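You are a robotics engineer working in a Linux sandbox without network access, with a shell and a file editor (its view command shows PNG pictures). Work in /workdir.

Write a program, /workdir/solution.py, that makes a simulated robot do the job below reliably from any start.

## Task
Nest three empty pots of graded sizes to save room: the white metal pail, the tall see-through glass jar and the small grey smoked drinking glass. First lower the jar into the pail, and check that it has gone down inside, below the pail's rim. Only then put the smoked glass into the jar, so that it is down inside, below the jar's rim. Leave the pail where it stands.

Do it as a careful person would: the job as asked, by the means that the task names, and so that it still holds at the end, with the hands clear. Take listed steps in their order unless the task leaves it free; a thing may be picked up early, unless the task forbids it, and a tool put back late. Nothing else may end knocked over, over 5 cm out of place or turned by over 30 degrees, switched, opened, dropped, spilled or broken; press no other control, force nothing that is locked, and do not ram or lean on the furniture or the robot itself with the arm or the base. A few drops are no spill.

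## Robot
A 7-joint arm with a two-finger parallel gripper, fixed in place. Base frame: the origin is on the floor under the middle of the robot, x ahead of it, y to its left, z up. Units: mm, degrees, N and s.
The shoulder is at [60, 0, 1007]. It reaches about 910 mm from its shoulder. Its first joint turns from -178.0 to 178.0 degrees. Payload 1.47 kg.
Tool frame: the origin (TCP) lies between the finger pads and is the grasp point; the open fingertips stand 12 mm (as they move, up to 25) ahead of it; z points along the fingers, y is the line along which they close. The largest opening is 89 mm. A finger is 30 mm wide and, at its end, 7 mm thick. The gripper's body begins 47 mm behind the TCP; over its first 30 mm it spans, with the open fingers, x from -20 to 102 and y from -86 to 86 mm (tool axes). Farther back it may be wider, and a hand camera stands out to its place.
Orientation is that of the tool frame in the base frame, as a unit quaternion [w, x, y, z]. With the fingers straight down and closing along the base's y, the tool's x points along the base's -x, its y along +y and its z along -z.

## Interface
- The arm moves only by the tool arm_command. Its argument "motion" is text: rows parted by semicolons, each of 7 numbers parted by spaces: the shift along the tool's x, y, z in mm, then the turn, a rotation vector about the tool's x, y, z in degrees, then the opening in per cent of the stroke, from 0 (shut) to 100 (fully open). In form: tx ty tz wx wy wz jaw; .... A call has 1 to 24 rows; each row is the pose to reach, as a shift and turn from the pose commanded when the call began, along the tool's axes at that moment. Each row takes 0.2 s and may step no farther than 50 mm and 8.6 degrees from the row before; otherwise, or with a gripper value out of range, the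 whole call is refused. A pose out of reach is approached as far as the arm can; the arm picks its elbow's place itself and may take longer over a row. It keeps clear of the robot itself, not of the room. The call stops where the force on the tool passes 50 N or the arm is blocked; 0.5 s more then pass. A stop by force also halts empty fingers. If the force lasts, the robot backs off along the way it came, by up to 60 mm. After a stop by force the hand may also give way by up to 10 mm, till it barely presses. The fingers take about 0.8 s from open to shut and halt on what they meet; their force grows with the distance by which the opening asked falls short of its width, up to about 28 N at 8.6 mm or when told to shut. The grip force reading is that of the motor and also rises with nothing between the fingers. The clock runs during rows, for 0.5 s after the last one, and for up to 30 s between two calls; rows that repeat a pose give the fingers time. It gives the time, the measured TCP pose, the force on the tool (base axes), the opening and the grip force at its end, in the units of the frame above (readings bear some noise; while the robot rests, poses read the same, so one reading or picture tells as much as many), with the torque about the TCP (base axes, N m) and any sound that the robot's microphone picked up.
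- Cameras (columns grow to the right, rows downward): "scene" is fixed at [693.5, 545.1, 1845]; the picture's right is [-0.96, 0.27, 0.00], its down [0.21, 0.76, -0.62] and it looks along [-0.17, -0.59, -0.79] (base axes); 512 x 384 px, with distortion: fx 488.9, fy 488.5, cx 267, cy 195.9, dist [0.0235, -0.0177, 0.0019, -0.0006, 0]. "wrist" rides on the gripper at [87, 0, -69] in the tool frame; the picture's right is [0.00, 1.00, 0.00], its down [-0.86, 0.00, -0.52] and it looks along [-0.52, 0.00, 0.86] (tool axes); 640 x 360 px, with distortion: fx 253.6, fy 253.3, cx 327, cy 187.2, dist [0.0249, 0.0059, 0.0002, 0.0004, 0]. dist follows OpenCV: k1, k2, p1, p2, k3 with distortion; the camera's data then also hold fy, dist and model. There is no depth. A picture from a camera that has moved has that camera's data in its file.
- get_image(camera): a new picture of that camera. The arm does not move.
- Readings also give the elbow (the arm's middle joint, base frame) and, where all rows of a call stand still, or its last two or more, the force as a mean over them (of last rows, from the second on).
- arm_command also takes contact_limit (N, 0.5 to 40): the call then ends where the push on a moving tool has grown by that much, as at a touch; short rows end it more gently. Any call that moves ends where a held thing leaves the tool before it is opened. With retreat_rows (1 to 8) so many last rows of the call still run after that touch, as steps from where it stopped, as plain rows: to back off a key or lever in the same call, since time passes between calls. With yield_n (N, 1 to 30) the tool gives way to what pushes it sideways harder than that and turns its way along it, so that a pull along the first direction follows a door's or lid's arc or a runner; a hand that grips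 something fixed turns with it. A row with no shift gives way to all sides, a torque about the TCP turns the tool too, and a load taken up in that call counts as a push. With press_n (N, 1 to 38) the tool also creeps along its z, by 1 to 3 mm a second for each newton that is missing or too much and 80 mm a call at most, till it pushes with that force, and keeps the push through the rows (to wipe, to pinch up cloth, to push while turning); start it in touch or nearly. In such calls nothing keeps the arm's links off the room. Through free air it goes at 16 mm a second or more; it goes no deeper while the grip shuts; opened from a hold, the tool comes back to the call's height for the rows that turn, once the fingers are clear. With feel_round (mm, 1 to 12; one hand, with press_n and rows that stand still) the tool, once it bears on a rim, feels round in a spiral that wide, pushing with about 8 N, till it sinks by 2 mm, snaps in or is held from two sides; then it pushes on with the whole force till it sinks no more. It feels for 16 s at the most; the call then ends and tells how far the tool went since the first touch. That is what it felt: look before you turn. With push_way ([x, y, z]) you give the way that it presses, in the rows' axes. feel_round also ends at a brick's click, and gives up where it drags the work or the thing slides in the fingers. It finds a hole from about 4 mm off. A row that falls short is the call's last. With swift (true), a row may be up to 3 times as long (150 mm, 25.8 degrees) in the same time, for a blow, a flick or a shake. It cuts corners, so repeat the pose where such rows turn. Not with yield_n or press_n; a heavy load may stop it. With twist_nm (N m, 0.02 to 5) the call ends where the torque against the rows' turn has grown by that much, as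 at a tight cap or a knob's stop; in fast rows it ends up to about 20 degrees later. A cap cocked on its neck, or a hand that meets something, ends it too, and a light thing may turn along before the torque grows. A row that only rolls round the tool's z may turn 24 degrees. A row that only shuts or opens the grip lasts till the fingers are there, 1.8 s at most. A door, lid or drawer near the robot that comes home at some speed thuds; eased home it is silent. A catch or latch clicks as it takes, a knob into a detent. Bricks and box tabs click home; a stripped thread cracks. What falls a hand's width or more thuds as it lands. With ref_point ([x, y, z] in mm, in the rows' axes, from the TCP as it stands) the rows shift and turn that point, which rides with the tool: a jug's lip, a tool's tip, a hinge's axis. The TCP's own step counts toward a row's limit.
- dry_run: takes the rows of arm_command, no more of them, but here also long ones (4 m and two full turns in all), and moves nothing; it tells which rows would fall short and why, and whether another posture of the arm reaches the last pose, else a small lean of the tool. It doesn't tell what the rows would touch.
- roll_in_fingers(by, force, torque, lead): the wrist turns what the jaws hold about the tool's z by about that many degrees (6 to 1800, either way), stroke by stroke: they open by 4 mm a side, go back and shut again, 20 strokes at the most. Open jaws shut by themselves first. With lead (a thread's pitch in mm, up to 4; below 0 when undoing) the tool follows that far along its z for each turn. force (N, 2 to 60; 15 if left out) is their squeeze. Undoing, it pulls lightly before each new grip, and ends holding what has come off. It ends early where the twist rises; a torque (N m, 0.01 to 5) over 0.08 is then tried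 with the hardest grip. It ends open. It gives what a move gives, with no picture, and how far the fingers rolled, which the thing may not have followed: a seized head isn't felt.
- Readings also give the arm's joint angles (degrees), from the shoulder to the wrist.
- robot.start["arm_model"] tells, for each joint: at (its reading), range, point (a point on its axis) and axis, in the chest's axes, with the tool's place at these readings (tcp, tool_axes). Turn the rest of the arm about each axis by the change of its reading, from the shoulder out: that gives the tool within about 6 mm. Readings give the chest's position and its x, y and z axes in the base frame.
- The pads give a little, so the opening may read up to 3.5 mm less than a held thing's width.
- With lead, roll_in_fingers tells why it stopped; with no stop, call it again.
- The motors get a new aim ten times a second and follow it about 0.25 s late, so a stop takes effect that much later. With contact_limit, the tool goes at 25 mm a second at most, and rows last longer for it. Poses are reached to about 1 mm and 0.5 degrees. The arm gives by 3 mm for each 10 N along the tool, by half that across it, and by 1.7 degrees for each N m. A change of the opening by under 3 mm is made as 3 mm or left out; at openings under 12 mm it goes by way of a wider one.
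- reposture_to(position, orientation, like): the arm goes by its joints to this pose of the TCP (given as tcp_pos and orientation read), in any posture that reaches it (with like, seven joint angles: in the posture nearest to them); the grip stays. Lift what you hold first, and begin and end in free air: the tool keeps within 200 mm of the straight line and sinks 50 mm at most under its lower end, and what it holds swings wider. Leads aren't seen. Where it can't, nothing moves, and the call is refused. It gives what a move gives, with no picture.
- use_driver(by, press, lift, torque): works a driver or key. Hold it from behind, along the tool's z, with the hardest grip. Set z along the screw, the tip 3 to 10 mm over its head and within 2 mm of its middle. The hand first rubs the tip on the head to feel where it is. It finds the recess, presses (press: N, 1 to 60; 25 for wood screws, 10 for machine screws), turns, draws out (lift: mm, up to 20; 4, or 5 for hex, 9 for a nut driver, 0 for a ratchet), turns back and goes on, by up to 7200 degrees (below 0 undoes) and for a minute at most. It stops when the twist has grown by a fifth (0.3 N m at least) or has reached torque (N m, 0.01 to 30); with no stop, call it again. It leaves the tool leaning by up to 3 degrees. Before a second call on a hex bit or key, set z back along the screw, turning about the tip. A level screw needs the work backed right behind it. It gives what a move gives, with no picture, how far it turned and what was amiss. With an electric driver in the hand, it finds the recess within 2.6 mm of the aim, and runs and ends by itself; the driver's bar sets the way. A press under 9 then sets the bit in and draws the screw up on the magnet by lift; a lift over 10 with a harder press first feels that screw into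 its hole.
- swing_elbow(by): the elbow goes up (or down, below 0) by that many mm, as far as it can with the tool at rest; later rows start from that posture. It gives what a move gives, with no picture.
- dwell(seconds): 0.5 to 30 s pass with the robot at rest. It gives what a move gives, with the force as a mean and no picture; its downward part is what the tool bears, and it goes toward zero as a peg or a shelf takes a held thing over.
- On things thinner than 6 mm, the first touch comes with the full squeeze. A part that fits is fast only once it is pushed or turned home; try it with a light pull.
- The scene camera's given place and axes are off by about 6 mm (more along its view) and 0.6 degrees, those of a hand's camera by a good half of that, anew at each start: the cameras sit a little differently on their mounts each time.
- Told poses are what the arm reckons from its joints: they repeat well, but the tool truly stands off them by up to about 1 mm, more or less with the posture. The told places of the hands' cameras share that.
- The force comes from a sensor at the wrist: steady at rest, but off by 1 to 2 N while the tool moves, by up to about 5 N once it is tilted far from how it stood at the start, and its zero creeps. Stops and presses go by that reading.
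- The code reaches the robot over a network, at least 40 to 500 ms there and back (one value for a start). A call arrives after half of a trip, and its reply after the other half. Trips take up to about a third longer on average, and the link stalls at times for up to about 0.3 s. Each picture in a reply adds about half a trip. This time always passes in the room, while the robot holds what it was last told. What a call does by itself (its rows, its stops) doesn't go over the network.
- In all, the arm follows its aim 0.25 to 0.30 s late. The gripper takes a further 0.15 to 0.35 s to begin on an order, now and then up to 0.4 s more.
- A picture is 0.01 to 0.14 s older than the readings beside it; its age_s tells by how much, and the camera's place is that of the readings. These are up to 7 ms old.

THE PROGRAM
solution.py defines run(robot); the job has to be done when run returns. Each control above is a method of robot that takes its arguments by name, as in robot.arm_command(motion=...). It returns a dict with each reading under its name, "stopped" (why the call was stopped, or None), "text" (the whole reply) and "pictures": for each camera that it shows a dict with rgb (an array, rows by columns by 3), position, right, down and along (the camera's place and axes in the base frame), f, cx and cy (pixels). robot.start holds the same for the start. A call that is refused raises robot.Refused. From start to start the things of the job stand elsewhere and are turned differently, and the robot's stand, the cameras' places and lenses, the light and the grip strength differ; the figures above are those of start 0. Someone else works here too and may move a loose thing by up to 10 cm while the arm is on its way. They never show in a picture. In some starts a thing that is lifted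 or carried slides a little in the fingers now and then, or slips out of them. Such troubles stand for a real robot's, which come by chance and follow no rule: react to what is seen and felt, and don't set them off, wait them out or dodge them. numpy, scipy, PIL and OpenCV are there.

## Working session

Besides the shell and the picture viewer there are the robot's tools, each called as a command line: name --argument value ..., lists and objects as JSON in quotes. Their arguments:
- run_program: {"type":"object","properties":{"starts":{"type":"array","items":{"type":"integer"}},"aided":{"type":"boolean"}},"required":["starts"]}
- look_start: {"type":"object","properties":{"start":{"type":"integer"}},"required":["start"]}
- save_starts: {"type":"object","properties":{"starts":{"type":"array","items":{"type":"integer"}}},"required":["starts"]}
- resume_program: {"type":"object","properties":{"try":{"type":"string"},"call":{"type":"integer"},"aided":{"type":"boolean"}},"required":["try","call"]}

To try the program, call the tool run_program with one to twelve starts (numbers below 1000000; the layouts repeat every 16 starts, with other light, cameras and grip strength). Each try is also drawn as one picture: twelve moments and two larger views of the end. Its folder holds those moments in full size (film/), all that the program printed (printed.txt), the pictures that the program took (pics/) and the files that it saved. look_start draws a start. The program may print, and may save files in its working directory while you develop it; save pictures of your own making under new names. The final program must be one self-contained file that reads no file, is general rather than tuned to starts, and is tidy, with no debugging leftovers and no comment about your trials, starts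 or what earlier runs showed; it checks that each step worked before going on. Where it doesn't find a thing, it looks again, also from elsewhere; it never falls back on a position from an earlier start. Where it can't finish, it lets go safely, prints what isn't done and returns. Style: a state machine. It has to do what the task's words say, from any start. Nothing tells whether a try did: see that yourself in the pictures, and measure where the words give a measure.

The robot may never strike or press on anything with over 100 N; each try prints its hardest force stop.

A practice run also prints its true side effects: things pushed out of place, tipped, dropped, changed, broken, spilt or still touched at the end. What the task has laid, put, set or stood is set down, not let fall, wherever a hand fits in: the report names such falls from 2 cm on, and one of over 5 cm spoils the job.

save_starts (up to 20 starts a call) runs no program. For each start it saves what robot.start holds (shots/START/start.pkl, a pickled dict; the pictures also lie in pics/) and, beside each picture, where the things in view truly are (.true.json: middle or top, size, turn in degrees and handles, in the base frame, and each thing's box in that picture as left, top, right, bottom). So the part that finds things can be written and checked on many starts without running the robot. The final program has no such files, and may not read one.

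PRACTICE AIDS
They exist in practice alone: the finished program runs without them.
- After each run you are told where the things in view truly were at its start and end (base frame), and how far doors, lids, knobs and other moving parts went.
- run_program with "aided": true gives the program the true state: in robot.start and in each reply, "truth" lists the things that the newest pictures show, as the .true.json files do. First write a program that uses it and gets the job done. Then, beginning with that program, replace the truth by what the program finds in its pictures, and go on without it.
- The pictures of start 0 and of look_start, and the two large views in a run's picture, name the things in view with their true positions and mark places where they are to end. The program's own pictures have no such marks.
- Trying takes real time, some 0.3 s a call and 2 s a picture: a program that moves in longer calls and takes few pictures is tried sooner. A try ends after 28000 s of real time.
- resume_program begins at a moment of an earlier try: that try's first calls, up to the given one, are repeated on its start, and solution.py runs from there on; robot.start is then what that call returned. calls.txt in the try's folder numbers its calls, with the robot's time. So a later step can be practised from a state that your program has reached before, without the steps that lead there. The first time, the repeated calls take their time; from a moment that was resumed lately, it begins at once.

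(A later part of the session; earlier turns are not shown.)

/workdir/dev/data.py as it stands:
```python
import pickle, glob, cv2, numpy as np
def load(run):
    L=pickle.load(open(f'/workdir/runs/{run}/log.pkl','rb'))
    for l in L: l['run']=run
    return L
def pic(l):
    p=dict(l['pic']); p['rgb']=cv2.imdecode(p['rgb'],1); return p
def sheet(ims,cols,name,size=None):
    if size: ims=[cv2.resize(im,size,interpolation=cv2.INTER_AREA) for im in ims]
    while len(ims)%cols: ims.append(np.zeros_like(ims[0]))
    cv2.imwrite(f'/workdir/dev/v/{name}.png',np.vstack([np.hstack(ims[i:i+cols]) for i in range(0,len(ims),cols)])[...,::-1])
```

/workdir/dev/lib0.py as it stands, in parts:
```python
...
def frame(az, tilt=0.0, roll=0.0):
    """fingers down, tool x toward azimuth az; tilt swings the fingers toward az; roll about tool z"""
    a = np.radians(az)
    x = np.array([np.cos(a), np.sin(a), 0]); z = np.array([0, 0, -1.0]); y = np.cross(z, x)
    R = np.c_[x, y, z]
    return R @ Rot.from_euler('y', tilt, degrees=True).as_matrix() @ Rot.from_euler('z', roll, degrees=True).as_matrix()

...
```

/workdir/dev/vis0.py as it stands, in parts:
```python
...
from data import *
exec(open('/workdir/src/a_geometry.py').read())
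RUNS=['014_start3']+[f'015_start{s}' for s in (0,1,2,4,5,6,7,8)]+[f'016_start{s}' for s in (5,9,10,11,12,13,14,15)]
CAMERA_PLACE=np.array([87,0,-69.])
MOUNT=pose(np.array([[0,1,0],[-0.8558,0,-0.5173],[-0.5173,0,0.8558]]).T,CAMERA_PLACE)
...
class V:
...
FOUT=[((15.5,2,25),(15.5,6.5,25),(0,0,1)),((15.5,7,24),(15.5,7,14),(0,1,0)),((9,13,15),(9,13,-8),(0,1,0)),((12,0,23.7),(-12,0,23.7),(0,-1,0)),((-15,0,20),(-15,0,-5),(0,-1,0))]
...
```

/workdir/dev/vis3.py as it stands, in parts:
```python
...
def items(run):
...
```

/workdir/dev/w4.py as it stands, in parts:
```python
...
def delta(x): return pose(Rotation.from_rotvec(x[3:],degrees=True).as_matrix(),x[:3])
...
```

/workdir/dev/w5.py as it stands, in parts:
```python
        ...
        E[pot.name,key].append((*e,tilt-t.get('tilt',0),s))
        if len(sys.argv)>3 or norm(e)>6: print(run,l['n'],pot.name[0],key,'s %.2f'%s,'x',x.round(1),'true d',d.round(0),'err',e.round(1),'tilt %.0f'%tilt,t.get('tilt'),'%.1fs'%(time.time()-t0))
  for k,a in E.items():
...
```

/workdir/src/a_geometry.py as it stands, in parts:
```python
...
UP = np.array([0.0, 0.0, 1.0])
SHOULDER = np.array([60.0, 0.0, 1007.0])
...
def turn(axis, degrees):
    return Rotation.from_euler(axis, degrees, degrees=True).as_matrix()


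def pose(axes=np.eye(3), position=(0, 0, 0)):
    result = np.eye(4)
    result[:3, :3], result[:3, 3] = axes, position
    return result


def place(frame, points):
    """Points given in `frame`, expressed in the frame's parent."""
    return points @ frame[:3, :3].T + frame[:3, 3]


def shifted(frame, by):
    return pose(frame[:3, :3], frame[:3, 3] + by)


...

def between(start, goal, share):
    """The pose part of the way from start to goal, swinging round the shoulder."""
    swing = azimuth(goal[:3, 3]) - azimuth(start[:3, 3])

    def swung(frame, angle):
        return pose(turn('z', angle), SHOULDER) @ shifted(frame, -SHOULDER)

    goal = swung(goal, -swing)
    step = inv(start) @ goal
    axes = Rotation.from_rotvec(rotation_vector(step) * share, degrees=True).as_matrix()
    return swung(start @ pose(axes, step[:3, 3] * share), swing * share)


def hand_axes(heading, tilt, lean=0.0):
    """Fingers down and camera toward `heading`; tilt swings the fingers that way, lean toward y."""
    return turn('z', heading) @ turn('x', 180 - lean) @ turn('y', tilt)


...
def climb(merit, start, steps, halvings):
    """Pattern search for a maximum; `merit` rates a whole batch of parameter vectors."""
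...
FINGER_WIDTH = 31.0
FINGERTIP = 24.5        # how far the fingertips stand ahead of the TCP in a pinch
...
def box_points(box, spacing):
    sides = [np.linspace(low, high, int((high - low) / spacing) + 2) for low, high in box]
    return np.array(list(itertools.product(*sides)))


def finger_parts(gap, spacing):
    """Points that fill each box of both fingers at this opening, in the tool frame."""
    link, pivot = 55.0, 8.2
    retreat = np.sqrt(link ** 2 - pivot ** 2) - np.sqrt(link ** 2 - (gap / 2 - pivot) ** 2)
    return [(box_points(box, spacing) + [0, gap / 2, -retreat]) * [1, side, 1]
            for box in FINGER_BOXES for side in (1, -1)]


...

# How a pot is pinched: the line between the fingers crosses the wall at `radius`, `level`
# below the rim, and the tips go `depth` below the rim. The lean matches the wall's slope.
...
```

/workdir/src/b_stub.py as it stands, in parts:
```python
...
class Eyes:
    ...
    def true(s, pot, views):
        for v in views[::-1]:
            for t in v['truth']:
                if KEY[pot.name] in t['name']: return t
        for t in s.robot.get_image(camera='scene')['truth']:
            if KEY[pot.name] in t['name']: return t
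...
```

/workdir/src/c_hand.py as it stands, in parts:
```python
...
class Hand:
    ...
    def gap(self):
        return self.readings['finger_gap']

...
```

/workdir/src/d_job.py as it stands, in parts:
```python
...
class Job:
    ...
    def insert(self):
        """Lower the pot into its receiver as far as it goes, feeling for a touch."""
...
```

View /workdir/dev/v/a.png

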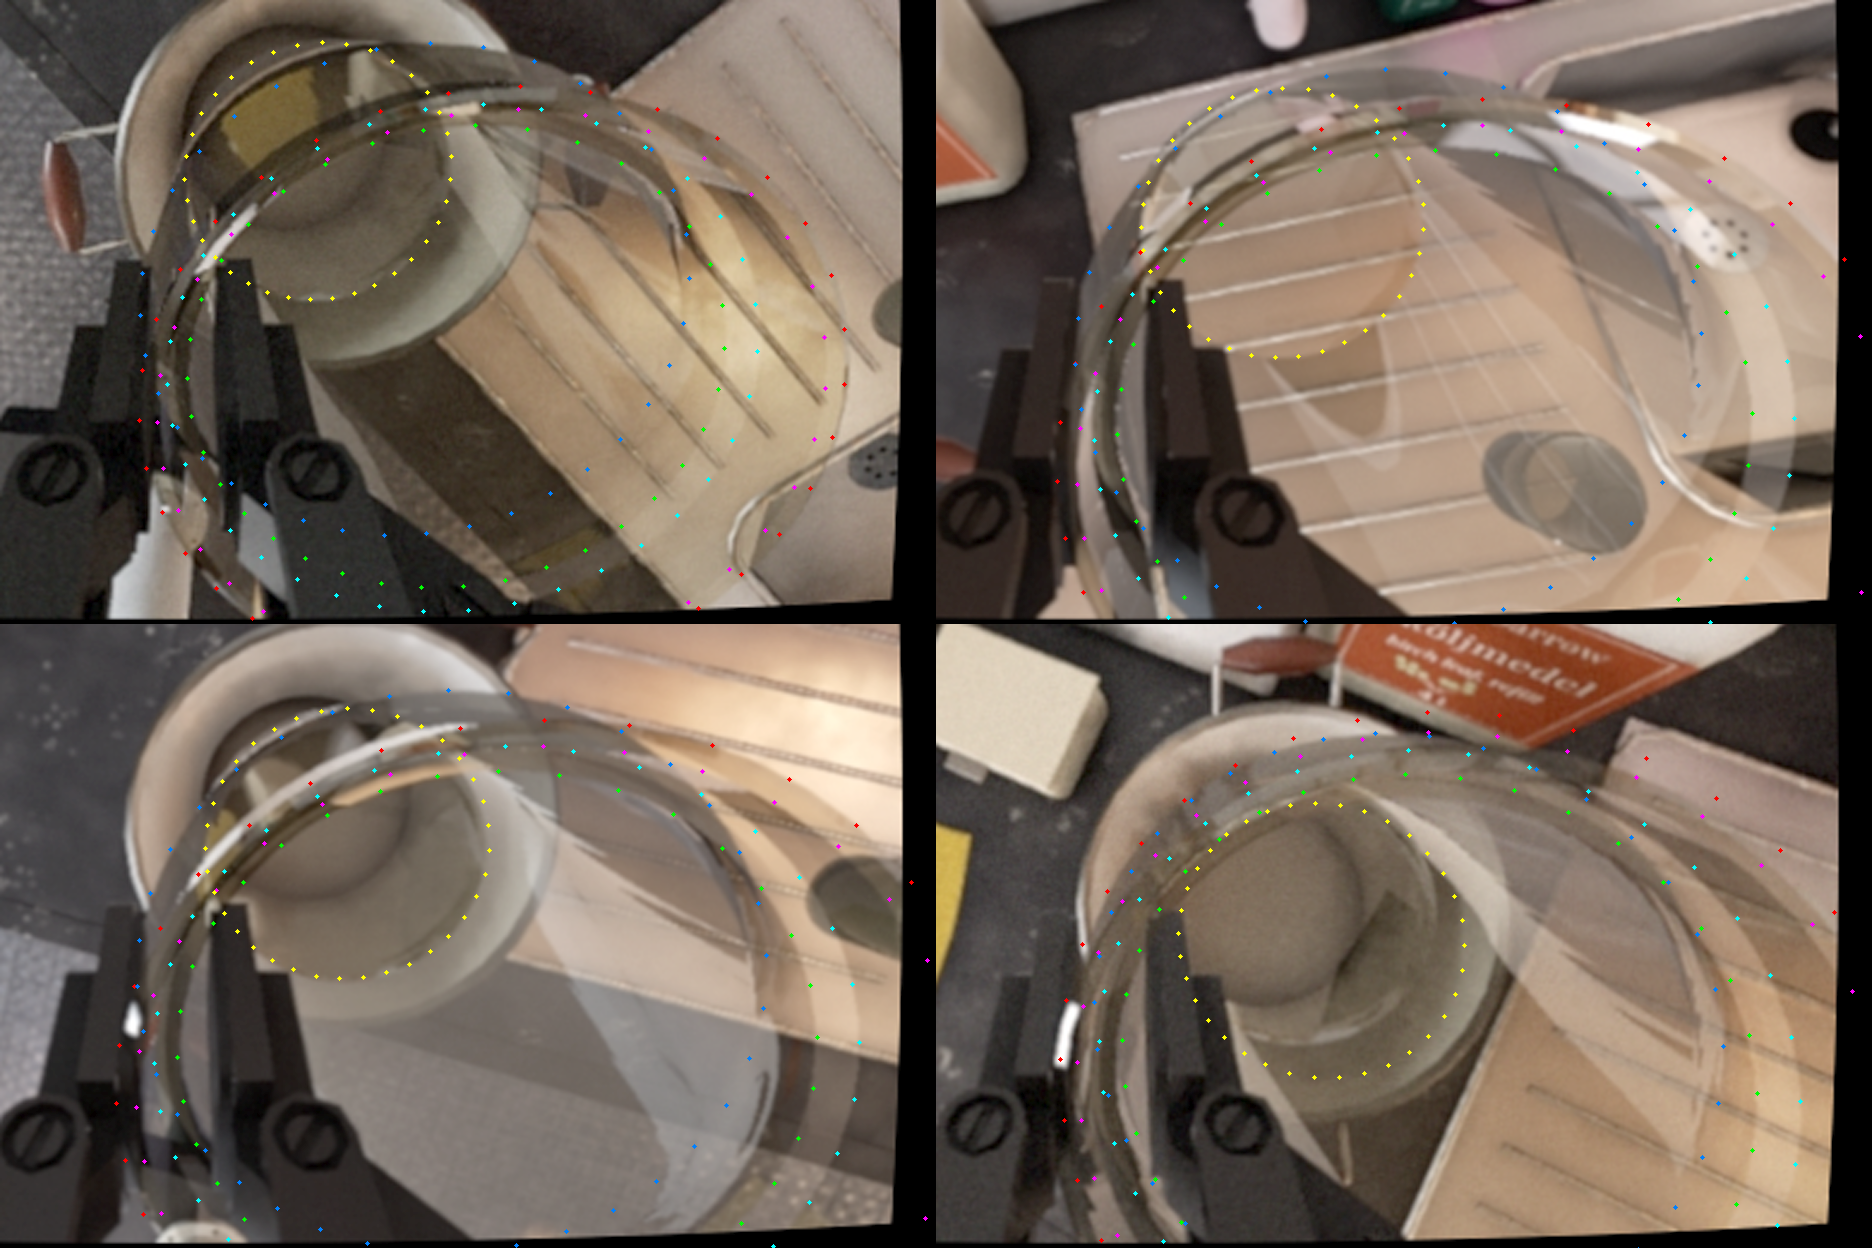

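```bash
cd /workdir && python3 - <<'EOF'
s=open('src/a_geometry.py').read()
a=s.index("# How a pot is pinched")
s=s[:a]+'''# How a pot is pinched: the fingers straddle the wall at `radius`, leaning to match its slope,
# with their tips `depth` below the rim. Tilted fingers cover more of the round wall, of which
# they may take `span`; the share `ahead` of their slant lies beyond the pot's widest point.
Pinch = namedtuple('Pinch', 'radius depth span ahead lean tilts opening')
# What a camera sees of a pot: circles as (radius, height), and the cone that forms its sides.
Looks = namedtuple('Looks', 'rings cone')
# How high above its receiver's foot a pot's foot is to be when the hand lets go, and may be.
Release = namedtuple('Release', 'aim limit')


class Pot:
    """A solid of revolution, given by the section of its wall as (radius, height) pairs."""

    def __init__(self, name, outside, inside, looks=None, pinch=None, release=None):
        self.name, self.looks, self.pinch, self.release = name, looks, pinch, release
        self.outside = np.array(outside, float)
        self.radius, self.height = self.outside.max(axis=0)
        self.floor_radius, self.floor = inside[-1]
        section = np.zeros((400, 300), np.uint8)
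        corners = np.array([(0, 0), *outside, *inside, (0, self.floor)])
        cv2.fillPoly(section, [np.round(corners).astype(np.int32)], 1)
        self.distances = (ndimage.distance_transform_edt(1 - section)
                          - ndimage.distance_transform_edt(section))

    def clearance(self, points):
        """Distance of points, given from the middle of the foot, to the standing pot."""
        where = [points[..., 2], np.hypot(points[..., 0], points[..., 1])]
        return ndimage.map_coordinates(self.distances, where, order=1, mode='nearest')

    def skin(self):
        """Points on the outer wall."""
        heights = np.linspace(0, self.height, int(self.height / 5))
        radii = np.interp(heights, self.outside[:, 1], self.outside[:, 0])
        return np.vstack([r * circle(24) + z * UP for r, z in zip(radii, heights)])

    def pinch_pose(self, foot, heading, tilt, side):
        """The hand's pose for a pinch on the right (side 1) or left (side -1) of the wall."""
        pinch = self.pinch
        cos, tan = np.cos(np.radians(tilt)), np.tan(np.radians(tilt))
        depth = min(pinch.depth, (pinch.span - FINGER_WIDTH / 2 * (cos + 1 / cos)) / tan)
        share = depth / pinch.depth
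        ahead = pinch.ahead * depth * tan + 12 * (1 - share)
        across = pinch.radius + pinch.ahead * depth * share * np.tan(np.radians(pinch.lean))
        tips = foot + hand_axes(heading, 0) @ [ahead, side * across, depth - self.height]
        axes = hand_axes(heading, tilt, side * share * pinch.lean)
        return pose(axes, tips - FINGERTIP * axes[:, 2])


PAIL = Pot('pail', outside=[(80, 0), (89, 197), (92, 198), (92, 205)], inside=[(86, 205), (76, 3)],
           looks=Looks(rings=[(93.2, 205), (87.9, 205)], cone=[(81, 10), (89, 190)]))
HANDLES = Pot('pail with its handles', outside=[(80, 0), (88, 170), (135, 175), (135, 196), (92, 205)],
              inside=[(86, 205), (76, 3)])
JAR = Pot('jar', outside=[(55, 0), (56.7, 3), (56.7, 132), (46.5, 157), (50.5, 158), (50.5, 172)],
          inside=[(46, 172), (44, 157), (52, 130), (52, 4)],
          looks=Looks(rings=[(51.4, 171.5), (48.5, 172), (48, 161), (44.6, 159), (56.3, 134), (55, 3)],
                      cone=[(56.7, 5), (56.7, 130)]),
          pinch=Pinch(radius=46.5, depth=41, span=63, ahead=0.6, lean=9, tilts=range(22, 71, 3),
                      opening=42),
          release=Release(aim=3, limit=19))
GLASS = Pot('smoked glass', outside=[(29, 0), (34, 68)], inside=[(30, 68), (25, 8)],
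            looks=Looks(rings=[(33.5, 68), (31.3, 70), (29.5, -1), (24, 10)],
                        cone=[(29.5, 2), (33.5, 66)]),
            pinch=Pinch(radius=29, depth=20, span=46, ahead=0.55, lean=-4, tilts=range(15, 64, 3),
                        opening=44),
            release=Release(aim=95, limit=125))
COUNTER_TOP = 926.0
'''
s=s.replace('''def between(start''','''def circle(count):
    angles = np.linspace(0, 2 * np.pi, count, endpoint=False)
    return np.column_stack([np.cos(angles), np.sin(angles), 0 * angles])


def between(start''')
s=s.replace('''def finger_parts(gap, spacing):
    """Points that fill each box of both fingers at this opening, in the tool frame."""
    link, pivot = 55.0, 8.2
    retreat = np.sqrt(link ** 2 - pivot ** 2) - np.sqrt(link ** 2 - (gap / 2 - pivot) ** 2)
    return [(box_points(box, spacing) + [0, gap / 2, -retreat]) * [1, side, 1]
            for box in FINGER_BOXES for side in (1, -1)]
''','''def on_fingers(points, gap):
    """Points given from a finger's pad, on both fingers at this opening, in the tool frame."""
    link, pivot = 55.0, 8.2
    retreat = np.sqrt(link ** 2 - pivot ** 2) - np.sqrt(link ** 2 - (gap / 2 - pivot) ** 2)
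    return [(points + [0, gap / 2, -retreat]) * [1, side, 1] for side in (1, -1)]


def finger_parts(gap, spacing):
    """Points that fill each box of both fingers."""
    return [part for box in FINGER_BOXES for part in on_fingers(box_points(box, spacing), gap)]
''')
open('src/a_geometry.py','w').write(s)
EOF
cat > dev/c1.py <<'EOF'
exec(open('/workdir/dev/vis0.py').read().split("if __name__")[0])
np.set_printoptions(suppress=True,linewidth=200)
SH=pickle.load(open('/workdir/dev/shift.pkl','rb')); DL=pickle.load(open('/workdir/dev/delta.pkl','rb'))
def fit(views,prior=0.0):
    v=views[0]; gap=v.l['gap']
    im=np.log(np.max([w.rgb.mean(2) for w in views],axis=0)+10).astype(np.float32)
    P=np.vstack([q for a,b,n in FOUT for q in on_fingers(np.linspace(a,b,10),gap)])
    N=np.vstack([np.tile(np.array(n)*[1,s,1],(10,1)) for a,b,n in FOUT for s in (1,-1)])
    def merit(tr,w):
        def at(Q):
            q=(Q[None]-tr[:,None]-CAMERA_PLACE)@MOUNT[:3,:3]
            return cv2.remap(im,(q[...,:2]/q[...,2:]*[v.K[0,0],v.K[1,1]]+v.K[:2,2]).astype(np.float32),None,cv2.INTER_LINEAR,borderMode=cv2.BORDER_REPLICATE)
        return (at(P+N*w)-at(P-N*w)).mean(1)
    G=box_points([(-12,12)]*3,1.0)
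    b=G[merit(G,1).argmax()]
    return climb(lambda t:merit(t,0.5),b,[.5]*3,2)
E={k:[] for k in (1,2,3,5,9)}
for run in RUNS:
    vs=[V(l) for l in load(run) if l['cam']=='wrist' and l['gap']>85]
    # truth offset as it shows at the fingertips
    d=DL[run]; D=pose(Rotation.from_rotvec(d[3:],degrees=True).as_matrix(),d[:3])
    tip=place(inv(MOUNT),np.array([15,0,20.])); true=SH[run]+MOUNT[:3,:3]@(place(D,tip)-tip)
    line=run+' '+str(true.round(1))
    for k in E:
        b,m=fit(vs[:k]); E[k].append(true-b); line+=f' {(true-b).round(1)} {m:.2f}'
    print(line)
for k in E: print(k,np.mean(E[k],0).round(2),np.std(E[k],0).round(2))
EOF
time python3 dev/c1.py
```

```text
014_start3 [-0.4  2.1 -7.6] [-0.3 -0.6 -0.8] 0.59 [-0.3 -0.6 -0.8] 0.67 [-0.3 -0.6 -0.4] 0.64 [-0.4 -0.6 -2.1] 0.80 [-0.4 -0.6 -2.1] 0.88
015_start0 [-2.3 -2.6  5.8] [ 0.5 -0.2 -1.3] 0.57 [ 0.4 -0.  -0.6] 0.76 [ 0.4 -0.  -1. ] 0.77 [ 0.4 -0.  -1. ] 0.83 [ 0.4 -0.  -0.6] 0.88
015_start1 [-1.8 -0.4 -0.5] [ 0.5 -1.1 -2.4] 0.65 [ 0.4 -1.1 -1.9] 0.78 [ 0.5 -1.  -2.1] 0.76 [ 0.4 -1.  -1.9] 0.78 [ 0.4 -1.  -1.7] 0.86
015_start2 [-1.1 -0.6 -5.1] [ 1.  -0.   0.9] 0.47 [ 0.9 -0.2 -1.7] 0.56 [ 0.9 -0.2 -1.7] 0.67 [ 0.9 -0.2 -1.7] 0.76 [ 0.7 -0.2 -1.6] 0.80
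015_start4 [-1.3 -0.2 -3.4] [-0.5 -0.  -2.4] 0.64 [-0.5 -0.2 -2.4] 0.92 [-0.4 -0.1 -2.5] 0.84 [-0.4 -0.1 -2.5] 0.88 [-0.4 -0.1 -2.5] 0.96
015_start5 [-1.9 -1.2  1. ] [-0.6  0.5  0.2] 0.40 [-0.6  0.5 -1. ] 0.66 [-0.4  0.6 -1.2] 0.65 [-0.6  0.6 -1. ] 0.65 [-0.6  0.6 -1. ] 0.69
015_start6 [-5.  -1.9  7.1] [-1.  -0.1 -1.2] 0.44 [-1.1  0.  -1.1] 0.67 [-1.1  0.  -0.6] 0.69 [-1.1  0.  -1.1] 0.73 [-1.2  0.1 -0.4] 0.76
015_start7 [-5.4  0.  -1.8] [-1.  -0.  -3.1] 0.63 [-0.8 -0.2 -0.8] 0.49 [-1.1  0.  -1.7] 0.59 [-1.   0.  -1.9] 0.65 [-1.1  0.  -1.7] 0.64
015_start8 [3.7 0.2 0.6] [-4.4  1.9  4.6] 0.38 [-0.7 -0.4  0.3] 0.55 [-0.8 -0.3  0.9] 0.62 [-0.8 -0.4  0.6] 0.69 [-0.8 -0.4  0.3] 0.77
016_start5 [-3.  -2.4  0.3] [-1.7 -0.7 -0.5] 0.40 [-1.7 -0.7 -1.7] 0.66 [-1.5 -0.6 -1.9] 0.65 [-1.7 -0.6 -1.7] 0.65 [-1.7 -0.6 -1.7] 0.69
016_start9 [ 3.1  1.3 -3.7] [ 0.7  0.5 -1.6] 0.68 [ 0.6  0.5 -1.3] 0.87 [ 0.8  0.7 -1.5] 0.77 [ 0.8  0.7 -1.5] 0.78 [ 0.6  0.7 -0.9] 0.80
016_start10 [ 2.9  1.6 -2.6] [-0.2 -0.1 -1.5] 0.55 [-0.2 -0.2 -2.7] 0.56 [-0.2 -0.2 -2.2] 0.52 [-0.2 -0.1 -2.2] 0.63 [-0.1 -0.1 -1.5] 0.67
016_start11 [-0.3  2.5  3.6] [ 0.1  0.5 -0.8] 0.61 [-0.1  0.6 -0.9] 0.67 [-0.1  0.7 -2.1] 0.65 [ 0.1  0.8 -2.1] 0.71 [-0.1  0.8 -2.1] 0.76
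016_start12 [ 0.9 -1.9  0.7] [ 0.3 -0.8 -1.5] 0.50 [ 0.2 -0.8 -1.3] 0.82 [ 0.2 -0.8 -0.9] 0.81 [ 0.2 -0.8 -0.9] 0.80 [ 0.2 -0.8 -0.9] 0.82
016_start13 [ 0.1 -2.1  1.7] [-1.2 -0.6 -0.3] 0.55 [-1.  -0.6 -1.6] 0.60 [-1.1 -0.6 -0.7] 0.63 [-1.1 -0.6  0. ] 0.75 [-1.2 -0.6  0.3] 0.81
016_start14 [-0.7 -0.5 -5.2] [-0.9 -0.9 -3. ] 0.44 [-1.1 -0.8 -2. ] 0.63 [-1.1 -0.8 -2. ] 0.62 [-1.2 -0.6 -1.9] 0.63 [-1.2 -0.6 -2.3] 0.66
016_start15 [-3.7  1.3  4.7] [-0.5 -0.1  0.9] 0.42 [-0.7 -0.1 -0.5] 0.67 [-0.7 -0.1 -0.5] 0.65 [-0.7 -0.1 -0.5] 0.67 [-0.7 -0.1 -0.4] 0.74
1 [-0.55 -0.11 -0.81] [1.2  0.69 1.77]
2 [-0.37 -0.25 -1.28] [0.66 0.47 0.7 ]
3 [-0.36 -0.19 -1.3 ] [0.71 0.49 0.84]
5 [-0.38 -0.18 -1.37] [0.72 0.49 0.81]
9 [-0.43 -0.17 -1.23] [0.7  0.5  0.82]
real	0m21.118s
user	0m19.985s
sys	0m2.410s
```

```bash
cd /workdir && cat > src/b_eyes.py <<'EOF'


# ------------------------------------------------------------------------------------ vision

# The wrist camera's nominal pose in the tool frame; its axes are right, down and along.
CAMERA = pose(turn('y', -31.15) @ turn('z', 90), (87, 0, -69))
# Lines of an open finger's outline in the picture, as (from, to, outward) from its pad.
FINGER_OUTLINE = (((15.1, 2, 23.7), (15.1, 6.5, 23.7), (0, 0, 1)),
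                  ((15.1, 7, 22.7), (15.1, 7, 12.7), (0, 1, 0)),
                  ((8.6, 13, 13.7), (8.6, 13, -9.3), (0, 1, 0)),
                  ((11.6, 0, 22.4), (-12.4, 0, 22.4), (0, -1, 0)),
                  ((-15.4, 0, 18.7), (-15.4, 0, -6.3), (0, -1, 0)))
# How far a held pot tends to stray: along its x, y and z, and in turns about its x and y.
HOLD_PLAY = np.array([4, 2, 8, 4, 7])
SEEN = 0.42             # the least match with which a pot counts as seen


def edge_field(rgb, blur):
    """Each pixel's edge direction as a doubled angle, scaled by how it stands out from its area."""
    image = cv2.GaussianBlur(np.log(rgb.astype(np.float32) + 20), (0, 0), blur)
    dx, dy = cv2.Sobel(image, -1, 1, 0, scale=1 / 8), cv2.Sobel(image, -1, 0, 1, scale=1 / 8)
    tensor = np.dstack([part.mean(axis=2) for part in (dx * dx - dy * dy, 2 * dx * dy, dx * dx + dy * dy)])
    tensor = cv2.GaussianBlur(tensor, (0, 0), 0.7)
    grain = EPS
    around = cv2.GaussianBlur(np.sqrt(tensor[..., 2]), (0, 0), 3)[..., None]
    return tensor[..., :2] / np.sqrt(tensor[..., 2:] + grain ** 2) / (around + grain)

EPS, BLUR, BLUR_HELD = 0.008, 0.8, 1.3

def outline(looks, eyes, count):
    """Points, tangents and weights of a pot's outline, in its own frame, for each camera place."""
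    around = circle(count)
    points = [r * around + z * UP for r, z in looks.rings]
    tangents = [np.cross(UP, around)] * len(points)
    weights = [np.ones(count)] * len(points)
    (r0, z0), (r1, z1) = looks.cone
    slope = (r1 - r0) / (z1 - z0)
    off_axis = norm(eyes[:, :2], axis=1, keepdims=True) + 1e-6
    toward = eyes * [1, 1, 0] / off_axis
    cos = np.clip((r0 + slope * (eyes[:, 2:] - z0)) / off_axis, -1, 1)
    sin = np.sqrt(1 - cos ** 2)
    heights = np.linspace(z0, z1, count // 2)[:, None]
    for side in (1, -1):
        outward = (cos * toward + side * sin * np.cross(UP, toward))[:, None]
        points.append(outward * (r0 + slope * (heights - z0)) + heights * UP)
        tangents.append(outward * slope + UP + 0 * heights)
        weights.append(sin + 0 * heights.T)
    return [np.concatenate([np.broadcast_to(part, (len(eyes), *part.shape[-rank:])) for part in parts],
                           axis=1, dtype=np.float32)
            for parts, rank in ((points, 2), (tangents, 2), (weights, 1))]


class View:
    """A picture of the wrist camera, reduced to its edges, with the fingers blanked out."""

    def __init__(self, picture, mount, gap, blur):
        lens = np.array([[picture['f'], 0, picture['cx']], [0, picture['fy'], picture['cy']], [0, 0, 1]])
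        self.focal, self.middle = lens.diagonal()[:2].astype(np.float32), lens[:2, 2].astype(np.float32)
        self.rgb = cv2.undistort(picture['rgb'], lens, np.array(picture['dist']))
        self.edges = edge_field(self.rgb, blur)
        axes = np.transpose([picture[name] for name in ('right', 'down', 'along')])
        self.hand = pose(axes, picture['position']) @ inv(CAMERA)
        self.camera = self.hand @ mount
        clear = cv2.undistort(np.ones(self.rgb.shape[:2], np.uint8), lens, np.array(picture['dist']))
        for part in finger_parts(gap, 100):
            corners = self.pixels(place(inv(mount), part)).round().astype(np.int32)
            cv2.fillConvexPoly(clear, cv2.convexHull(corners), 0)
        self.clear = cv2.erode(clear, np.ones((9, 9), np.uint8), borderValue=0)

    def pixels(self, points):
        """Where points, given in the camera's frame, lie in the picture."""
        return points[..., :2] / np.maximum(points[..., 2:], 1) * self.focal + self.middle

    def field(self, others):
        """The edges and where they count, which is not on the rings of the other, known pots."""
        clear = self.clear.copy()
        for pot, frame in others:
            for r, z in pot.looks.rings + [(pot.floor_radius, pot.floor)]:
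                ring = place(inv(self.camera) @ frame, r * circle(48) + z * UP)
                if ring[:, 2].min() > 10:
                    cv2.polylines(clear, [self.pixels(ring).round().astype(np.int32)], True, 0, MASK)
        return np.dstack([self.edges * clear[..., None], clear])

MASK = 5
class Matcher:
    """Rates poses of a pot by how well its outline follows the edges in some views."""

    def __init__(self, pot, views, others):
        self.pot, self.fields = pot, [(view, view.field(others)) for view in views]

    def __call__(self, feet, axes=np.eye(3), count=36):
        if len(feet) > 1000:
            axes = np.broadcast_to(axes, (len(feet), 3, 3))
            return np.concatenate([self(feet[i:i + 1000], axes[i:i + 1000], count)
                                   for i in range(0, len(feet), 1000)])
        support, seen = 0, 0.3 * count * len(self.pot.looks.rings)
        for view, field in self.fields:
            eyes = view.camera[:3, 3] - feet
            points, tangents, weights = outline(self.pot.looks, (eyes[:, None] @ axes)[:, 0], count)
            to_camera = (np.swapaxes(axes, -1, -2) @ view.camera[:3, :3]).astype(np.float32)
            points = points @ to_camera - (eyes @ view.camera[:3, :3])[:, None].astype(np.float32)
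            tangents = tangents @ to_camera
            du, dv = (tangents[..., i] * points[..., 2] - points[..., i] * tangents[..., 2] for i in (0, 1))
            found = cv2.remap(field, view.pixels(points), None, cv2.INTER_LINEAR)
            along = (found[..., 0] * (dv * dv - du * du) - 2 * found[..., 1] * du * dv) / (du * du + dv * dv + 1e-9)
            support = support + (along * weights).sum(axis=1)
            seen = seen + (found[..., 2] * weights).sum(axis=1)
        return support / seen


def best_places(match, places, step, axes):
    """The best of the places, after moving the most promising ones along these axes; and its match."""
    rough, candidates = match(places, count=16), []
    while len(candidates) < 8 and rough.max() > -np.inf:
        candidates.append(places[rough.argmax()])
        rough[norm(places - candidates[-1], axis=1) < 2.5 * step] = -np.inf
    fits = [climb(lambda moves: match(start + moves @ axes), [0] * len(axes), [step / 2] * len(axes), 3)
            for start in candidates]
    winner = np.argmax([value for _, value in fits])
    return candidates[winner] + fits[winner][0] @ axes, fits[winner][1]


def disc(middle, reach, step):
    """Places on a level grid within `reach` of the middle."""
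    offsets = box_points([(-reach, reach)] * 2, step)
    return middle + offsets[norm(offsets, axis=1) <= reach] @ np.eye(3)[:2]


class Eyes:
    """Finds the pots in pictures of the wrist camera. `others` are (pot, pose) pairs known to be in view."""

    def __init__(self, robot):
        self.robot, self.mount = robot, CAMERA

    def look(self, holding=False):
        reply = self.robot.get_image(camera='wrist')
        return View(reply['pictures']['wrist'], self.mount, reply['finger_gap'], BLUR_HELD if holding else BLUR)

    def calibrate(self, views, gap):
        """Find where the camera truly sits, from the dark fingers that stay put in all views."""
        brightest = np.log(np.max([view.rgb.mean(axis=2) for view in views], axis=0) + 10)
        lines = np.array(FINGER_OUTLINE)
        edge = np.linspace(lines[:, 0], lines[:, 1], 10)

        def contrast(shifts, width):
            sides = []
            for across in (width, -width):
                points = np.vstack(on_fingers((edge + across * lines[:, 2]).reshape(-1, 3), gap))
                where = views[0].pixels(place(inv(CAMERA), points - shifts[:, None]))
                sides.append(cv2.remap(brightest, where.astype(np.float32), None, cv2.INTER_LINEAR))
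            return (sides[0] - sides[1]).mean(axis=1)

        shifts = box_points([(-13, 13)] * 3, 1)
        shift, _ = climb(lambda trials: contrast(trials, 0.5), shifts[contrast(shifts, 1).argmax()], [0.5] * 3, 2)
        self.mount = shifted(CAMERA, shift)
        for view in views:
            view.camera = view.hand @ self.mount

    def find(self, pot, views, places, others=()):
        pass
EOF
cat > dev/h0.py <<'EOF'
import sys,time; sys.path.insert(0,'/workdir/dev')
from data import *
from collections import defaultdict
exec(open('/workdir/src/a_geometry.py').read()+open('/workdir/src/b_eyes.py').read())
np.set_printoptions(suppress=True,linewidth=200)
RUNS=['014_start3']+[f'015_start{s}' for s in (0,1,2,4,5,6,7,8)]+[f'016_start{s}' for s in (5,9,10,11,12,13,14,15)]
KEY={'pail':'pail','jar':'jar','smoked glass':'smoked'}
POT={p.name:p for p in (PAIL,JAR,GLASS)}
def truth(l,pot):
    for t in l['truth'] or []:
        if KEY[pot.name] in t['name']: return t
def tfoot(l,pot):
    t=truth(l,pot)
    return None if t is None else np.array(t['centre'])-UP*pot.height/2
class Replay(Eyes):
    def __init__(s,run):
        s.mount=CAMERA; s.L=[l for l in load(run) if l['cam']=='wrist']
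        s.survey=[s.view(l) for l in itertools.takewhile(lambda l:l['state']=='survey',s.L)]
        s.calibrate(s.survey,s.L[0]['gap'])
    def view(s,l,holding=False): return View(pic(l),s.mount,l['gap'],BLUR_HELD if holding else BLUR)
EOF
cat > dev/h1.py <<'EOF'
exec(open('/workdir/dev/h0.py').read())
print(CAMERA.round(4))
for a in sys.argv[1:]: exec(a)
R=defaultdict(list)
XY=np.eye(3)[:2]
for run in RUNS:
    e=Replay(run); L=e.L
    for i,l in enumerate(L):
        if l['state'] not in ('search','approach','pinch'): continue
        pot=POT[l['pot']]; f=tfoot(l,pot); v=e.view(l)
        key=l['state']+('2' if l['state']=='approach' and L[i-1]['state']=='approach' else '')
        near=np.append(f[:2],926); step=4 if key=='search' else 2.5
        m=Matcher(pot,[v],()); D=disc(near+[.7,1.1,0],120,step); d=norm(D-near,axis=1)
        g,gs=best_places(m,D[d<12],step,XY); b,bs=best_places(m,D[d>30],step,XY)
        if norm(b-near)<20: bs=0
        h=l['pose'][:3,1]; h=np.array([[h[1],-h[0]],[h[0],h[1]]])/norm(h[:2])
        R[pot.name,key].append((gs,bs,*(h@(g-f)[:2])))
for k,r in R.items():
    a=np.array(r)
    print(k,len(a),'good',np.sort(a[:,0])[:4].round(2),np.median(a[:,0]).round(2),'bad',np.sort(a[:,1])[-3:].round(2),'err',a[:,2:].mean(0).round(1),a[:,2:].std(0).round(1),abs(a[:,2:]).max(0).round(1))
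EOF
time (python3 dev/h1.py > /tmp/a1 & python3 dev/h1.py BLUR=1.1 > /tmp/a2; wait); cat /tmp/a1 /tmp/a2
```

```text
[[  0.      -0.8558  -0.5173  87.    ]
 [  1.       0.       0.       0.    ]
 [  0.      -0.5173   0.8558 -69.    ]
 [  0.       0.       0.       1.    ]]
('jar', 'search') 23 good [0.48 0.5  0.51 0.56] 0.61 bad [0.27 0.32 0.32] err [0.1 0.4] [1.8 1.8] [3.9 4.1]
('jar', 'approach') 22 good [0.54 0.57 0.59 0.6 ] 0.62 bad [0.35 0.35 0.35] err [0.1 0.4] [0.9 1. ] [2.5 2.2]
('jar', 'approach2') 22 good [0.45 0.47 0.52 0.54] 0.56 bad [0.29 0.3  0.3 ] err [-0.1  0. ] [1.3 1.4] [4.4 5. ]
('jar', 'pinch') 16 good [0.45 0.47 0.47 0.47] 0.49 bad [0.26 0.27 0.27] err [0.1 0.3] [0.8 0.7] [1.4 1.3]
('smoked glass', 'search') 17 good [0.61 0.61 0.62 0.63] 0.66 bad [0.32 0.33 0.35] err [0.9 0.4] [1.8 1.7] [4.1 4.3]
('smoked glass', 'approach') 17 good [0.54 0.57 0.57 0.57] 0.65 bad [0.29 0.31 0.36] err [-0.   0.6] [1.2 0.9] [2.2 2. ]
('smoked glass', 'approach2') 17 good [0.51 0.56 0.57 0.61] 0.7 bad [0.34 0.36 0.4 ] err [-0.2  0.5] [0.9 0.8] [1.9 2.4]
('smoked glass', 'pinch') 16 good [0.56 0.58 0.59 0.59] 0.64 bad [0.32 0.33 0.38] err [-0.2  0.4] [0.8 0.6] [1.4 1.8]
[[  0.      -0.8558  -0.5173  87.    ]
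 [  1.       0.       0.       0.    ]
 [  0.      -0.5173   0.8558 -69.    ]
 [  0.       0.       0.       1.    ]]
('jar', 'search') 23 good [0.48 0.49 0.49 0.55] 0.59 bad [0.27 0.31 0.32] err [0.4 0.3] [2.1 1.6] [6.1 4. ]
('jar', 'approach') 22 good [0.53 0.56 0.57 0.59] 0.61 bad [0.35 0.35 0.35] err [0.2 0.3] [0.9 1. ] [2.4 2.2]
('jar', 'approach2') 22 good [0.43 0.47 0.51 0.54] 0.56 bad [0.29 0.29 0.3 ] err [-0.2  0. ] [1.3 1.4] [4.4 5. ]
('jar', 'pinch') 16 good [0.39 0.44 0.45 0.45] 0.47 bad [0.25 0.26 0.26] err [0.2 0.4] [1.1 0.6] [2.9 1.3]
('smoked glass', 'search') 17 good [0.58 0.6  0.6  0.6 ] 0.63 bad [0.31 0.33 0.35] err [1.1 0.6] [1.6 1.9] [4.4 4.8]
('smoked glass', 'approach') 17 good [0.52 0.54 0.55 0.55] 0.63 bad [0.29 0.3  0.35] err [-0.   0.6] [1.3 0.8] [2.9 2. ]
('smoked glass', 'approach2') 17 good [0.5  0.55 0.57 0.6 ] 0.68 bad [0.33 0.36 0.39] err [-0.2  0.5] [0.9 0.8] [1.9 2.4]
('smoked glass', 'pinch') 16 good [0.55 0.57 0.59 0.59] 0.63 bad [0.31 0.33 0.37] err [-0.3  0.5] [0.8 0.6] [1.4 2. ]
real	0m27.679s
user	0m49.479s
sys	0m4.390s
```

```bash
cd /workdir && python3 - <<'EOF'
s=open('src/b_eyes.py').read()
a=s.index("    def find(self, pot, views, places")
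s=s[:a]+'''    def verdict(self, what, pot, result, value):
        return result if value >= pot.looks.least else None

    def find(self, pot, views, near, reach, others=(), avoid=()):
        """The foot of a pot standing within `reach` of `near`, but at no (place, radius) to avoid."""
        step = np.clip(min(norm(view.camera[:3, 3] - near) for view in views) / 80, 2.5, 5)
        places = disc(near, reach, step)
        places = places[norm(places - SHOULDER, axis=1) < FARTHEST]
        for at, keep_off in avoid:
            places = places[norm((places - at)[:, :2], axis=1) > keep_off]
        foot, value = best_places(Matcher(pot, views, others), places, step, np.eye(3)[:2])
        return self.verdict('find', pot, foot if norm(foot - near) <= reach else None, value)

    def find_inside(self, pot, views, receiver, at, others):
        """The foot, with its measured height, of a pot in the receiver that stands `at`."""
        floor = disc(at + UP * receiver.floor, receiver.floor_radius - pot.outside[0, 0] + 5, 3)
        places = np.vstack([floor + UP * height for height in range(0, 60, 5)])
        return self.verdict('inside', pot, *best_places(Matcher(pot, views, others), places, 3, np.eye(3)))

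    def find_held(self, pot, view, hold, others):
        """The pose in the tool frame of a held pot that was last seen at `hold`."""
        match = Matcher(pot, [view], others)
        before, pivot = view.hand @ hold, inv(hold)[:3, 3]

        def poses(strays):
            changes = strays * HOLD_PLAY
            axes = Rotation.from_euler('xy', changes[:, 3:], degrees=True).as_matrix()
            return place(before, pivot - axes @ pivot + changes[:, :3]), before[:3, :3] @ axes

        def merit(strays):
            return match(*poses(strays)) - PRIOR * np.log1p(strays ** 2).sum(axis=1)

        random = np.random.default_rng(0)
        strays = random.normal(size=(NS, 5))
        for kept, spread in ((200, 0.3), (100, 0.2), (50, 0.12), (25, 0.07), (25, 0.04), (1, 0)):
            best = strays[np.argsort(-merit(strays))[:kept]]
            strays = np.vstack([best, np.repeat(best, 12, axis=0) + random.normal(0, spread, (12 * kept, 5))])
        feet, axes = poses(best)
        return self.verdict('held', pot, inv(view.hand) @ pose(axes[0], feet[0]), match(feet, axes)[0])

PRIOR, NS = 0.008, 8000
'''
s=s.replace("SEEN = 0.42             # the least match with which a pot counts as seen\n","FARTHEST = 950.0        # from the shoulder\n")
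open('src/b_eyes.py','w').write(s)
s=open('src/a_geometry.py').read()
s=s.replace("""# What a camera sees of a pot: circles as (radius, height), and the cone that forms its sides.
Looks = namedtuple('Looks', 'rings cone')""","""# What a camera sees of a pot: circles as (radius, height) and the cone that forms its sides.
# It counts as seen where these match the picture's edges at `least` so well.
Looks = namedtuple('Looks', 'rings cone least')""")
s=s.replace("cone=[(81, 10), (89, 190)])","cone=[(81, 10), (89, 190)], least=0.5)").replace("cone=[(56.7, 5), (56.7, 130)])","cone=[(56.7, 5), (56.7, 130)], least=0.36)").replace("cone=[(29.5, 2), (33.5, 66)])","cone=[(29.5, 2), (33.5, 66)], least=0.42)")
open('src/a_geometry.py','w').write(s)
EOF
cat > dev/h2.py <<'EOF'
exec(open('/workdir/dev/h0.py').read())
USE=True
for a in sys.argv[1:]: exec(a)
print(sys.argv[1:])
E=defaultdict(list)
def verdict(s,what,pot,res,val): s.val=val; return res
Replay.verdict=verdict
for run in RUNS:
    e=Replay(run); L=e.L
    for i,l in enumerate(L):
        pot=POT[l['pot']]
        if l['hold'] is None: continue
        if l['state']=='lift': hold=l['hold']
        v=e.view(l,True); t=truth(l,pot)
        if not t: continue
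        others=[(PAIL,pose(position=l['feet']['pail']))]+([(JAR,pose(position=l['feet']['jar']))] if pot is GLASS else [])
        if not USE: others=[]
        t0=time.time(); hold=e.find_held(pot,v,hold,others); s=e.val; dt=time.time()-t0
        P=l['pose']@hold
        err=P[:3,:3].T@(place(P,UP*pot.height/2)-t['centre'])
        tilt=np.degrees(np.arccos(P[2,2])); key=l['state']+('2' if l['state']==L[i-1]['state'] else '')
        E[pot.name,key].append((*err,tilt-t.get('tilt',0),s))
        if norm(err)>5: print(run,l['n'],pot.name[0],key,'s %.2f'%s,'err',err.round(1),'tilt %.0f'%tilt,t.get('tilt'),'%.1fs'%dt)
        if key=='insert':
            rec=PAIL if pot is JAR else JAR; f=tfoot(l,rec)
            if f is None: continue
            o=[(pot,P)]+([(PAIL,pose(position=l['feet']['pail']))] if rec is JAR else [])
            g=e.find(rec,[e.view(l)],l['feet'][rec.name],14,o if USE else ())
            if g is None: g=f+99
            E[rec.name,'receiver'].append((*(P[:3,:3].T@(g-f)),0,e.val))
for k,a in E.items():
    a=np.array(a); print(k,len(a),'mean',a.mean(0).round(2),'sd',a.std(0).round(2),'max',abs(a[:,:4]).max(0).round(1),'min s',a[:,4].min().round(2))
EOF
time (python3 dev/h2.py > /tmp/a1 & python3 dev/h2.py USE=False > /tmp/a2; wait); cat /tmp/a1 /tmp/a2
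```

```text
[]
014_start3 64 s carry s 0.62 err [0.8 2.1 6.8] tilt 4 2 0.1s
014_start3 70 s insert2 s 0.60 err [0.8 1.7 6.3] tilt 3 3 0.1s
015_start1 62 s insert2 s 0.40 err [-1.9  3.3 -4.2] tilt 4 1 0.2s
016_start9 62 s insert2 s 0.50 err [-3.6 -1.7 -3.7] tilt 2 2 0.2s
016_start10 38 j insert s 0.43 err [-3.1 -3.1 -3.4] tilt 5 9 0.2s
016_start15 62 s insert2 s 0.48 err [-4.7 -1.  -5.1] tilt 12 5 0.1s
('jar', 'lift') 16 mean [0.39 0.18 0.37 0.59 0.5 ] sd [1.02 1.04 0.94 0.89 0.03] max [3.  1.9 2.  3.4] min s 0.45
('jar', 'carry') 16 mean [0.48 0.27 0.45 0.29 0.51] sd [0.76 0.66 0.97 0.74 0.04] max [2.  1.9 3.  2.7] min s 0.46
('jar', 'insert') 16 mean [ 0.03 -0.78  0.26  0.52  0.49] sd [1.   1.71 1.34 1.6  0.05] max [3.1 3.2 3.4 4.1] min s 0.41
('pail', 'receiver') 16 mean [0.14 0.43 0.51 0.   0.65] sd [0.87 1.11 0.07 0.   0.07] max [2.5 2.1 0.7 0. ] min s 0.49
('jar', 'insert2') 16 mean [0.57 0.64 0.9  0.06 0.57] sd [0.78 0.63 1.01 0.48 0.05] max [1.6 1.8 2.9 1. ] min s 0.48
('smoked glass', 'lift') 16 mean [0.82 0.14 0.77 0.26 0.64] sd [0.54 0.78 1.38 0.73 0.06] max [1.9 1.2 3.6 2. ] min s 0.57
('smoked glass', 'carry') 16 mean [1.12 0.61 1.26 0.56 0.66] sd [0.41 0.84 1.81 0.78 0.04] max [2.  2.1 6.8 1.6] min s 0.59
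('smoked glass', 'insert') 16 mean [ 0.17  0.26  0.82 -0.1   0.55] sd [0.72 0.96 1.26 1.1  0.04] max [1.6 1.9 2.6 3.1] min s 0.5
('jar', 'receiver') 16 mean [9.59 3.09 4.88 0.   0.4 ] sd [35.15 11.07 19.04  0.    0.05] max [145.5  45.3  78.6   0. ] min s 0.32
('smoked glass', 'insert2') 16 mean [-0.01  0.24  0.39  0.33  0.48] sd [1.78 1.18 2.79 1.96 0.05] max [4.7 3.3 6.3 6.9] min s 0.37
['USE=False']
014_start3 64 s carry s 0.62 err [0.8 2.1 6.8] tilt 4 2 0.2s
014_start3 66 s insert s 0.56 err [1.  2.5 6.1] tilt 12 14 0.2s
014_start3 70 s insert2 s 0.61 err [0.3 2.  7.1] tilt 5 3 0.2s
016_start9 58 s insert s 0.52 err [-3.7 -2.3 -5.1] tilt 14 2 0.1s
016_start9 62 s insert2 s 0.53 err [-4.1 -1.7 -5.2] tilt 12 2 0.2s
('jar', 'lift') 16 mean [0.4  0.12 0.42 0.59 0.5 ] sd [1.01 0.98 1.01 0.89 0.03] max [3.  1.9 2.2 3.4] min s 0.45
('jar', 'carry') 16 mean [0.47 0.26 0.43 0.28 0.51] sd [0.77 0.66 0.97 0.75 0.04] max [2.  1.9 3.  2.7] min s 0.46
('jar', 'insert') 16 mean [ 0.12 -0.31  0.43  0.58  0.5 ] sd [0.54 1.54 1.02 1.12 0.04] max [1.4 3.3 2.3 3.9] min s 0.42
('pail', 'receiver') 16 mean [0.17 0.46 0.51 0.   0.6 ] sd [0.86 1.15 0.09 0.   0.06] max [2.5 2.7 0.7 0. ] min s 0.47
('jar', 'insert2') 16 mean [0.74 0.72 0.86 0.21 0.58] sd [0.68 1.   0.82 0.74 0.05] max [2.  3.3 2.6 2.4] min s 0.49
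('smoked glass', 'lift') 16 mean [0.82 0.14 0.77 0.26 0.64] sd [0.54 0.78 1.38 0.73 0.06] max [1.9 1.2 3.6 2. ] min s 0.57
('smoked glass', 'carry') 16 mean [1.12 0.56 1.32 0.58 0.66] sd [0.41 0.91 1.76 0.79 0.04] max [2.  2.1 6.8 1.7] min s 0.6
('smoked glass', 'insert') 16 mean [-0.03  0.19  0.58  0.63  0.52] sd [1.2  1.18 2.39 3.09 0.04] max [ 3.7  2.5  6.1 11.9] min s 0.44
('jar', 'receiver') 16 mean [18.7   4.78 10.83  0.    0.36] sd [46.92 12.89 28.78  0.    0.05] max [145.7  45.1  94.8   0. ] min s 0.25
('smoked glass', 'insert2') 16 mean [0.55 0.54 0.94 0.7  0.54] sd [1.31 1.08 2.79 2.61 0.04] max [ 4.1  2.7  7.1 10.2] min s 0.45
real	0m38.155s
user	1m9.516s
sys	0m5.021s
```

```bash
cd /workdir && (python3 dev/h2.py BLUR_HELD=0.9 NS=12000 > /tmp/a1 & python3 dev/h2.py BLUR_HELD=0.9 NS=12000 PRIOR=0.016 > /tmp/a2; wait); cat /tmp/a1 /tmp/a2
```

```text
['BLUR_HELD=0.9', 'NS=12000']
014_start3 64 s carry s 0.62 err [0.8 2.5 6.7] tilt 3 2 0.2s
014_start3 70 s insert2 s 0.61 err [0.2 2.2 7.3] tilt 4 3 0.2s
015_start1 62 s insert2 s 0.41 err [-1.9  3.3 -4.2] tilt 4 1 0.2s
016_start9 62 s insert2 s 0.51 err [-3.5 -1.9 -3.8] tilt 1 2 0.2s
('jar', 'lift') 16 mean [0.39 0.07 0.31 0.35 0.52] sd [0.91 1.06 0.83 0.99 0.03] max [3.1 2.2 2.  3.8] min s 0.48
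('jar', 'carry') 16 mean [0.35 0.34 0.63 0.07 0.54] sd [0.75 0.5  1.1  0.35 0.04] max [2.4 1.3 3.7 0.6] min s 0.49
('jar', 'insert') 16 mean [0.26 0.1  0.66 0.47 0.51] sd [0.5  1.72 0.83 0.82 0.05] max [1.2 3.5 2.4 2.4] min s 0.44
('pail', 'receiver') 16 mean [0.21 0.45 0.48 0.   0.66] sd [0.84 1.19 0.07 0.   0.07] max [2.5 2.3 0.6 0. ] min s 0.49
('jar', 'insert2') 16 mean [0.58 0.57 0.86 0.09 0.61] sd [0.66 0.68 0.85 0.45 0.05] max [1.4 1.5 2.5 1. ] min s 0.51
('smoked glass', 'lift') 16 mean [0.84 0.31 0.9  0.34 0.67] sd [0.44 0.77 1.48 0.81 0.06] max [1.3 1.4 3.7 1.9] min s 0.58
('smoked glass', 'carry') 16 mean [0.92 0.73 0.96 0.49 0.69] sd [0.61 0.87 2.15 0.63 0.05] max [2.1 2.5 6.7 1.4] min s 0.62
('smoked glass', 'insert') 16 mean [0.45 0.41 0.95 0.17 0.58] sd [0.69 1.07 1.49 1.26 0.05] max [1.6 2.8 3.9 3.3] min s 0.52
('jar', 'receiver') 16 mean [9.59 3.23 4.85 0.   0.4 ] sd [35.21 11.03 18.97  0.    0.05] max [145.7  45.1  78.3   0. ] min s 0.32
('smoked glass', 'insert2') 16 mean [0.44 0.52 1.02 0.08 0.5 ] sd [1.33 1.18 2.57 1.01 0.06] max [3.5 3.3 7.3 2.7] min s 0.39
['BLUR_HELD=0.9', 'NS=12000', 'PRIOR=0.016']
014_start3 64 s carry s 0.62 err [0.8 2.6 7.2] tilt 3 2 0.2s
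014_start3 66 s insert s 0.59 err [1.  3.4 5.4] tilt 17 14 0.2s
014_start3 70 s insert2 s 0.61 err [0.2 2.4 7.5] tilt 4 3 0.2s
015_start1 62 s insert2 s 0.41 err [-2.   3.3 -4.4] tilt 4 1 0.2s
('jar', 'lift') 16 mean [0.4  0.11 0.31 0.48 0.52] sd [0.95 1.18 0.97 0.98 0.03] max [3.  2.8 2.2 3.7] min s 0.48
('jar', 'carry') 16 mean [0.34 0.26 0.61 0.06 0.54] sd [0.76 0.45 1.   0.4  0.04] max [2.  1.2 2.7 0.9] min s 0.49
('jar', 'insert') 16 mean [0.32 0.15 0.68 0.4  0.51] sd [0.54 1.54 0.87 0.7  0.05] max [1.3 3.2 2.4 1.9] min s 0.44
('pail', 'receiver') 16 mean [0.17 0.47 0.5  0.   0.66] sd [0.86 1.11 0.06 0.   0.07] max [2.8 2.3 0.6 0. ] min s 0.48
('jar', 'insert2') 16 mean [0.59 0.57 0.81 0.07 0.6 ] sd [0.71 0.69 0.86 0.54 0.05] max [1.8 1.5 2.6 1. ] min s 0.51
('smoked glass', 'lift') 16 mean [0.79 0.12 0.76 0.25 0.67] sd [0.53 0.78 1.4  0.9  0.06] max [1.5 1.5 3.5 2.6] min s 0.59
('smoked glass', 'carry') 16 mean [1.01 0.52 1.07 0.43 0.69] sd [0.52 0.97 1.95 0.62 0.05] max [2.  2.6 7.2 1.2] min s 0.61
('smoked glass', 'insert') 16 mean [0.56 0.38 1.17 0.27 0.57] sd [0.65 1.08 1.57 1.22 0.05] max [1.6 3.4 5.4 3.3] min s 0.52
('jar', 'receiver') 16 mean [ 0.84  0.99 -0.09  0.    0.4 ] sd [1.41 1.58 0.33 0.   0.06] max [3.9 3.6 1.1 0. ] min s 0.27
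('smoked glass', 'insert2') 16 mean [ 0.62  0.62  1.01 -0.08  0.5 ] sd [0.99 1.03 2.36 0.96 0.06] max [2.  3.3 7.5 2.8] min s 0.39
```

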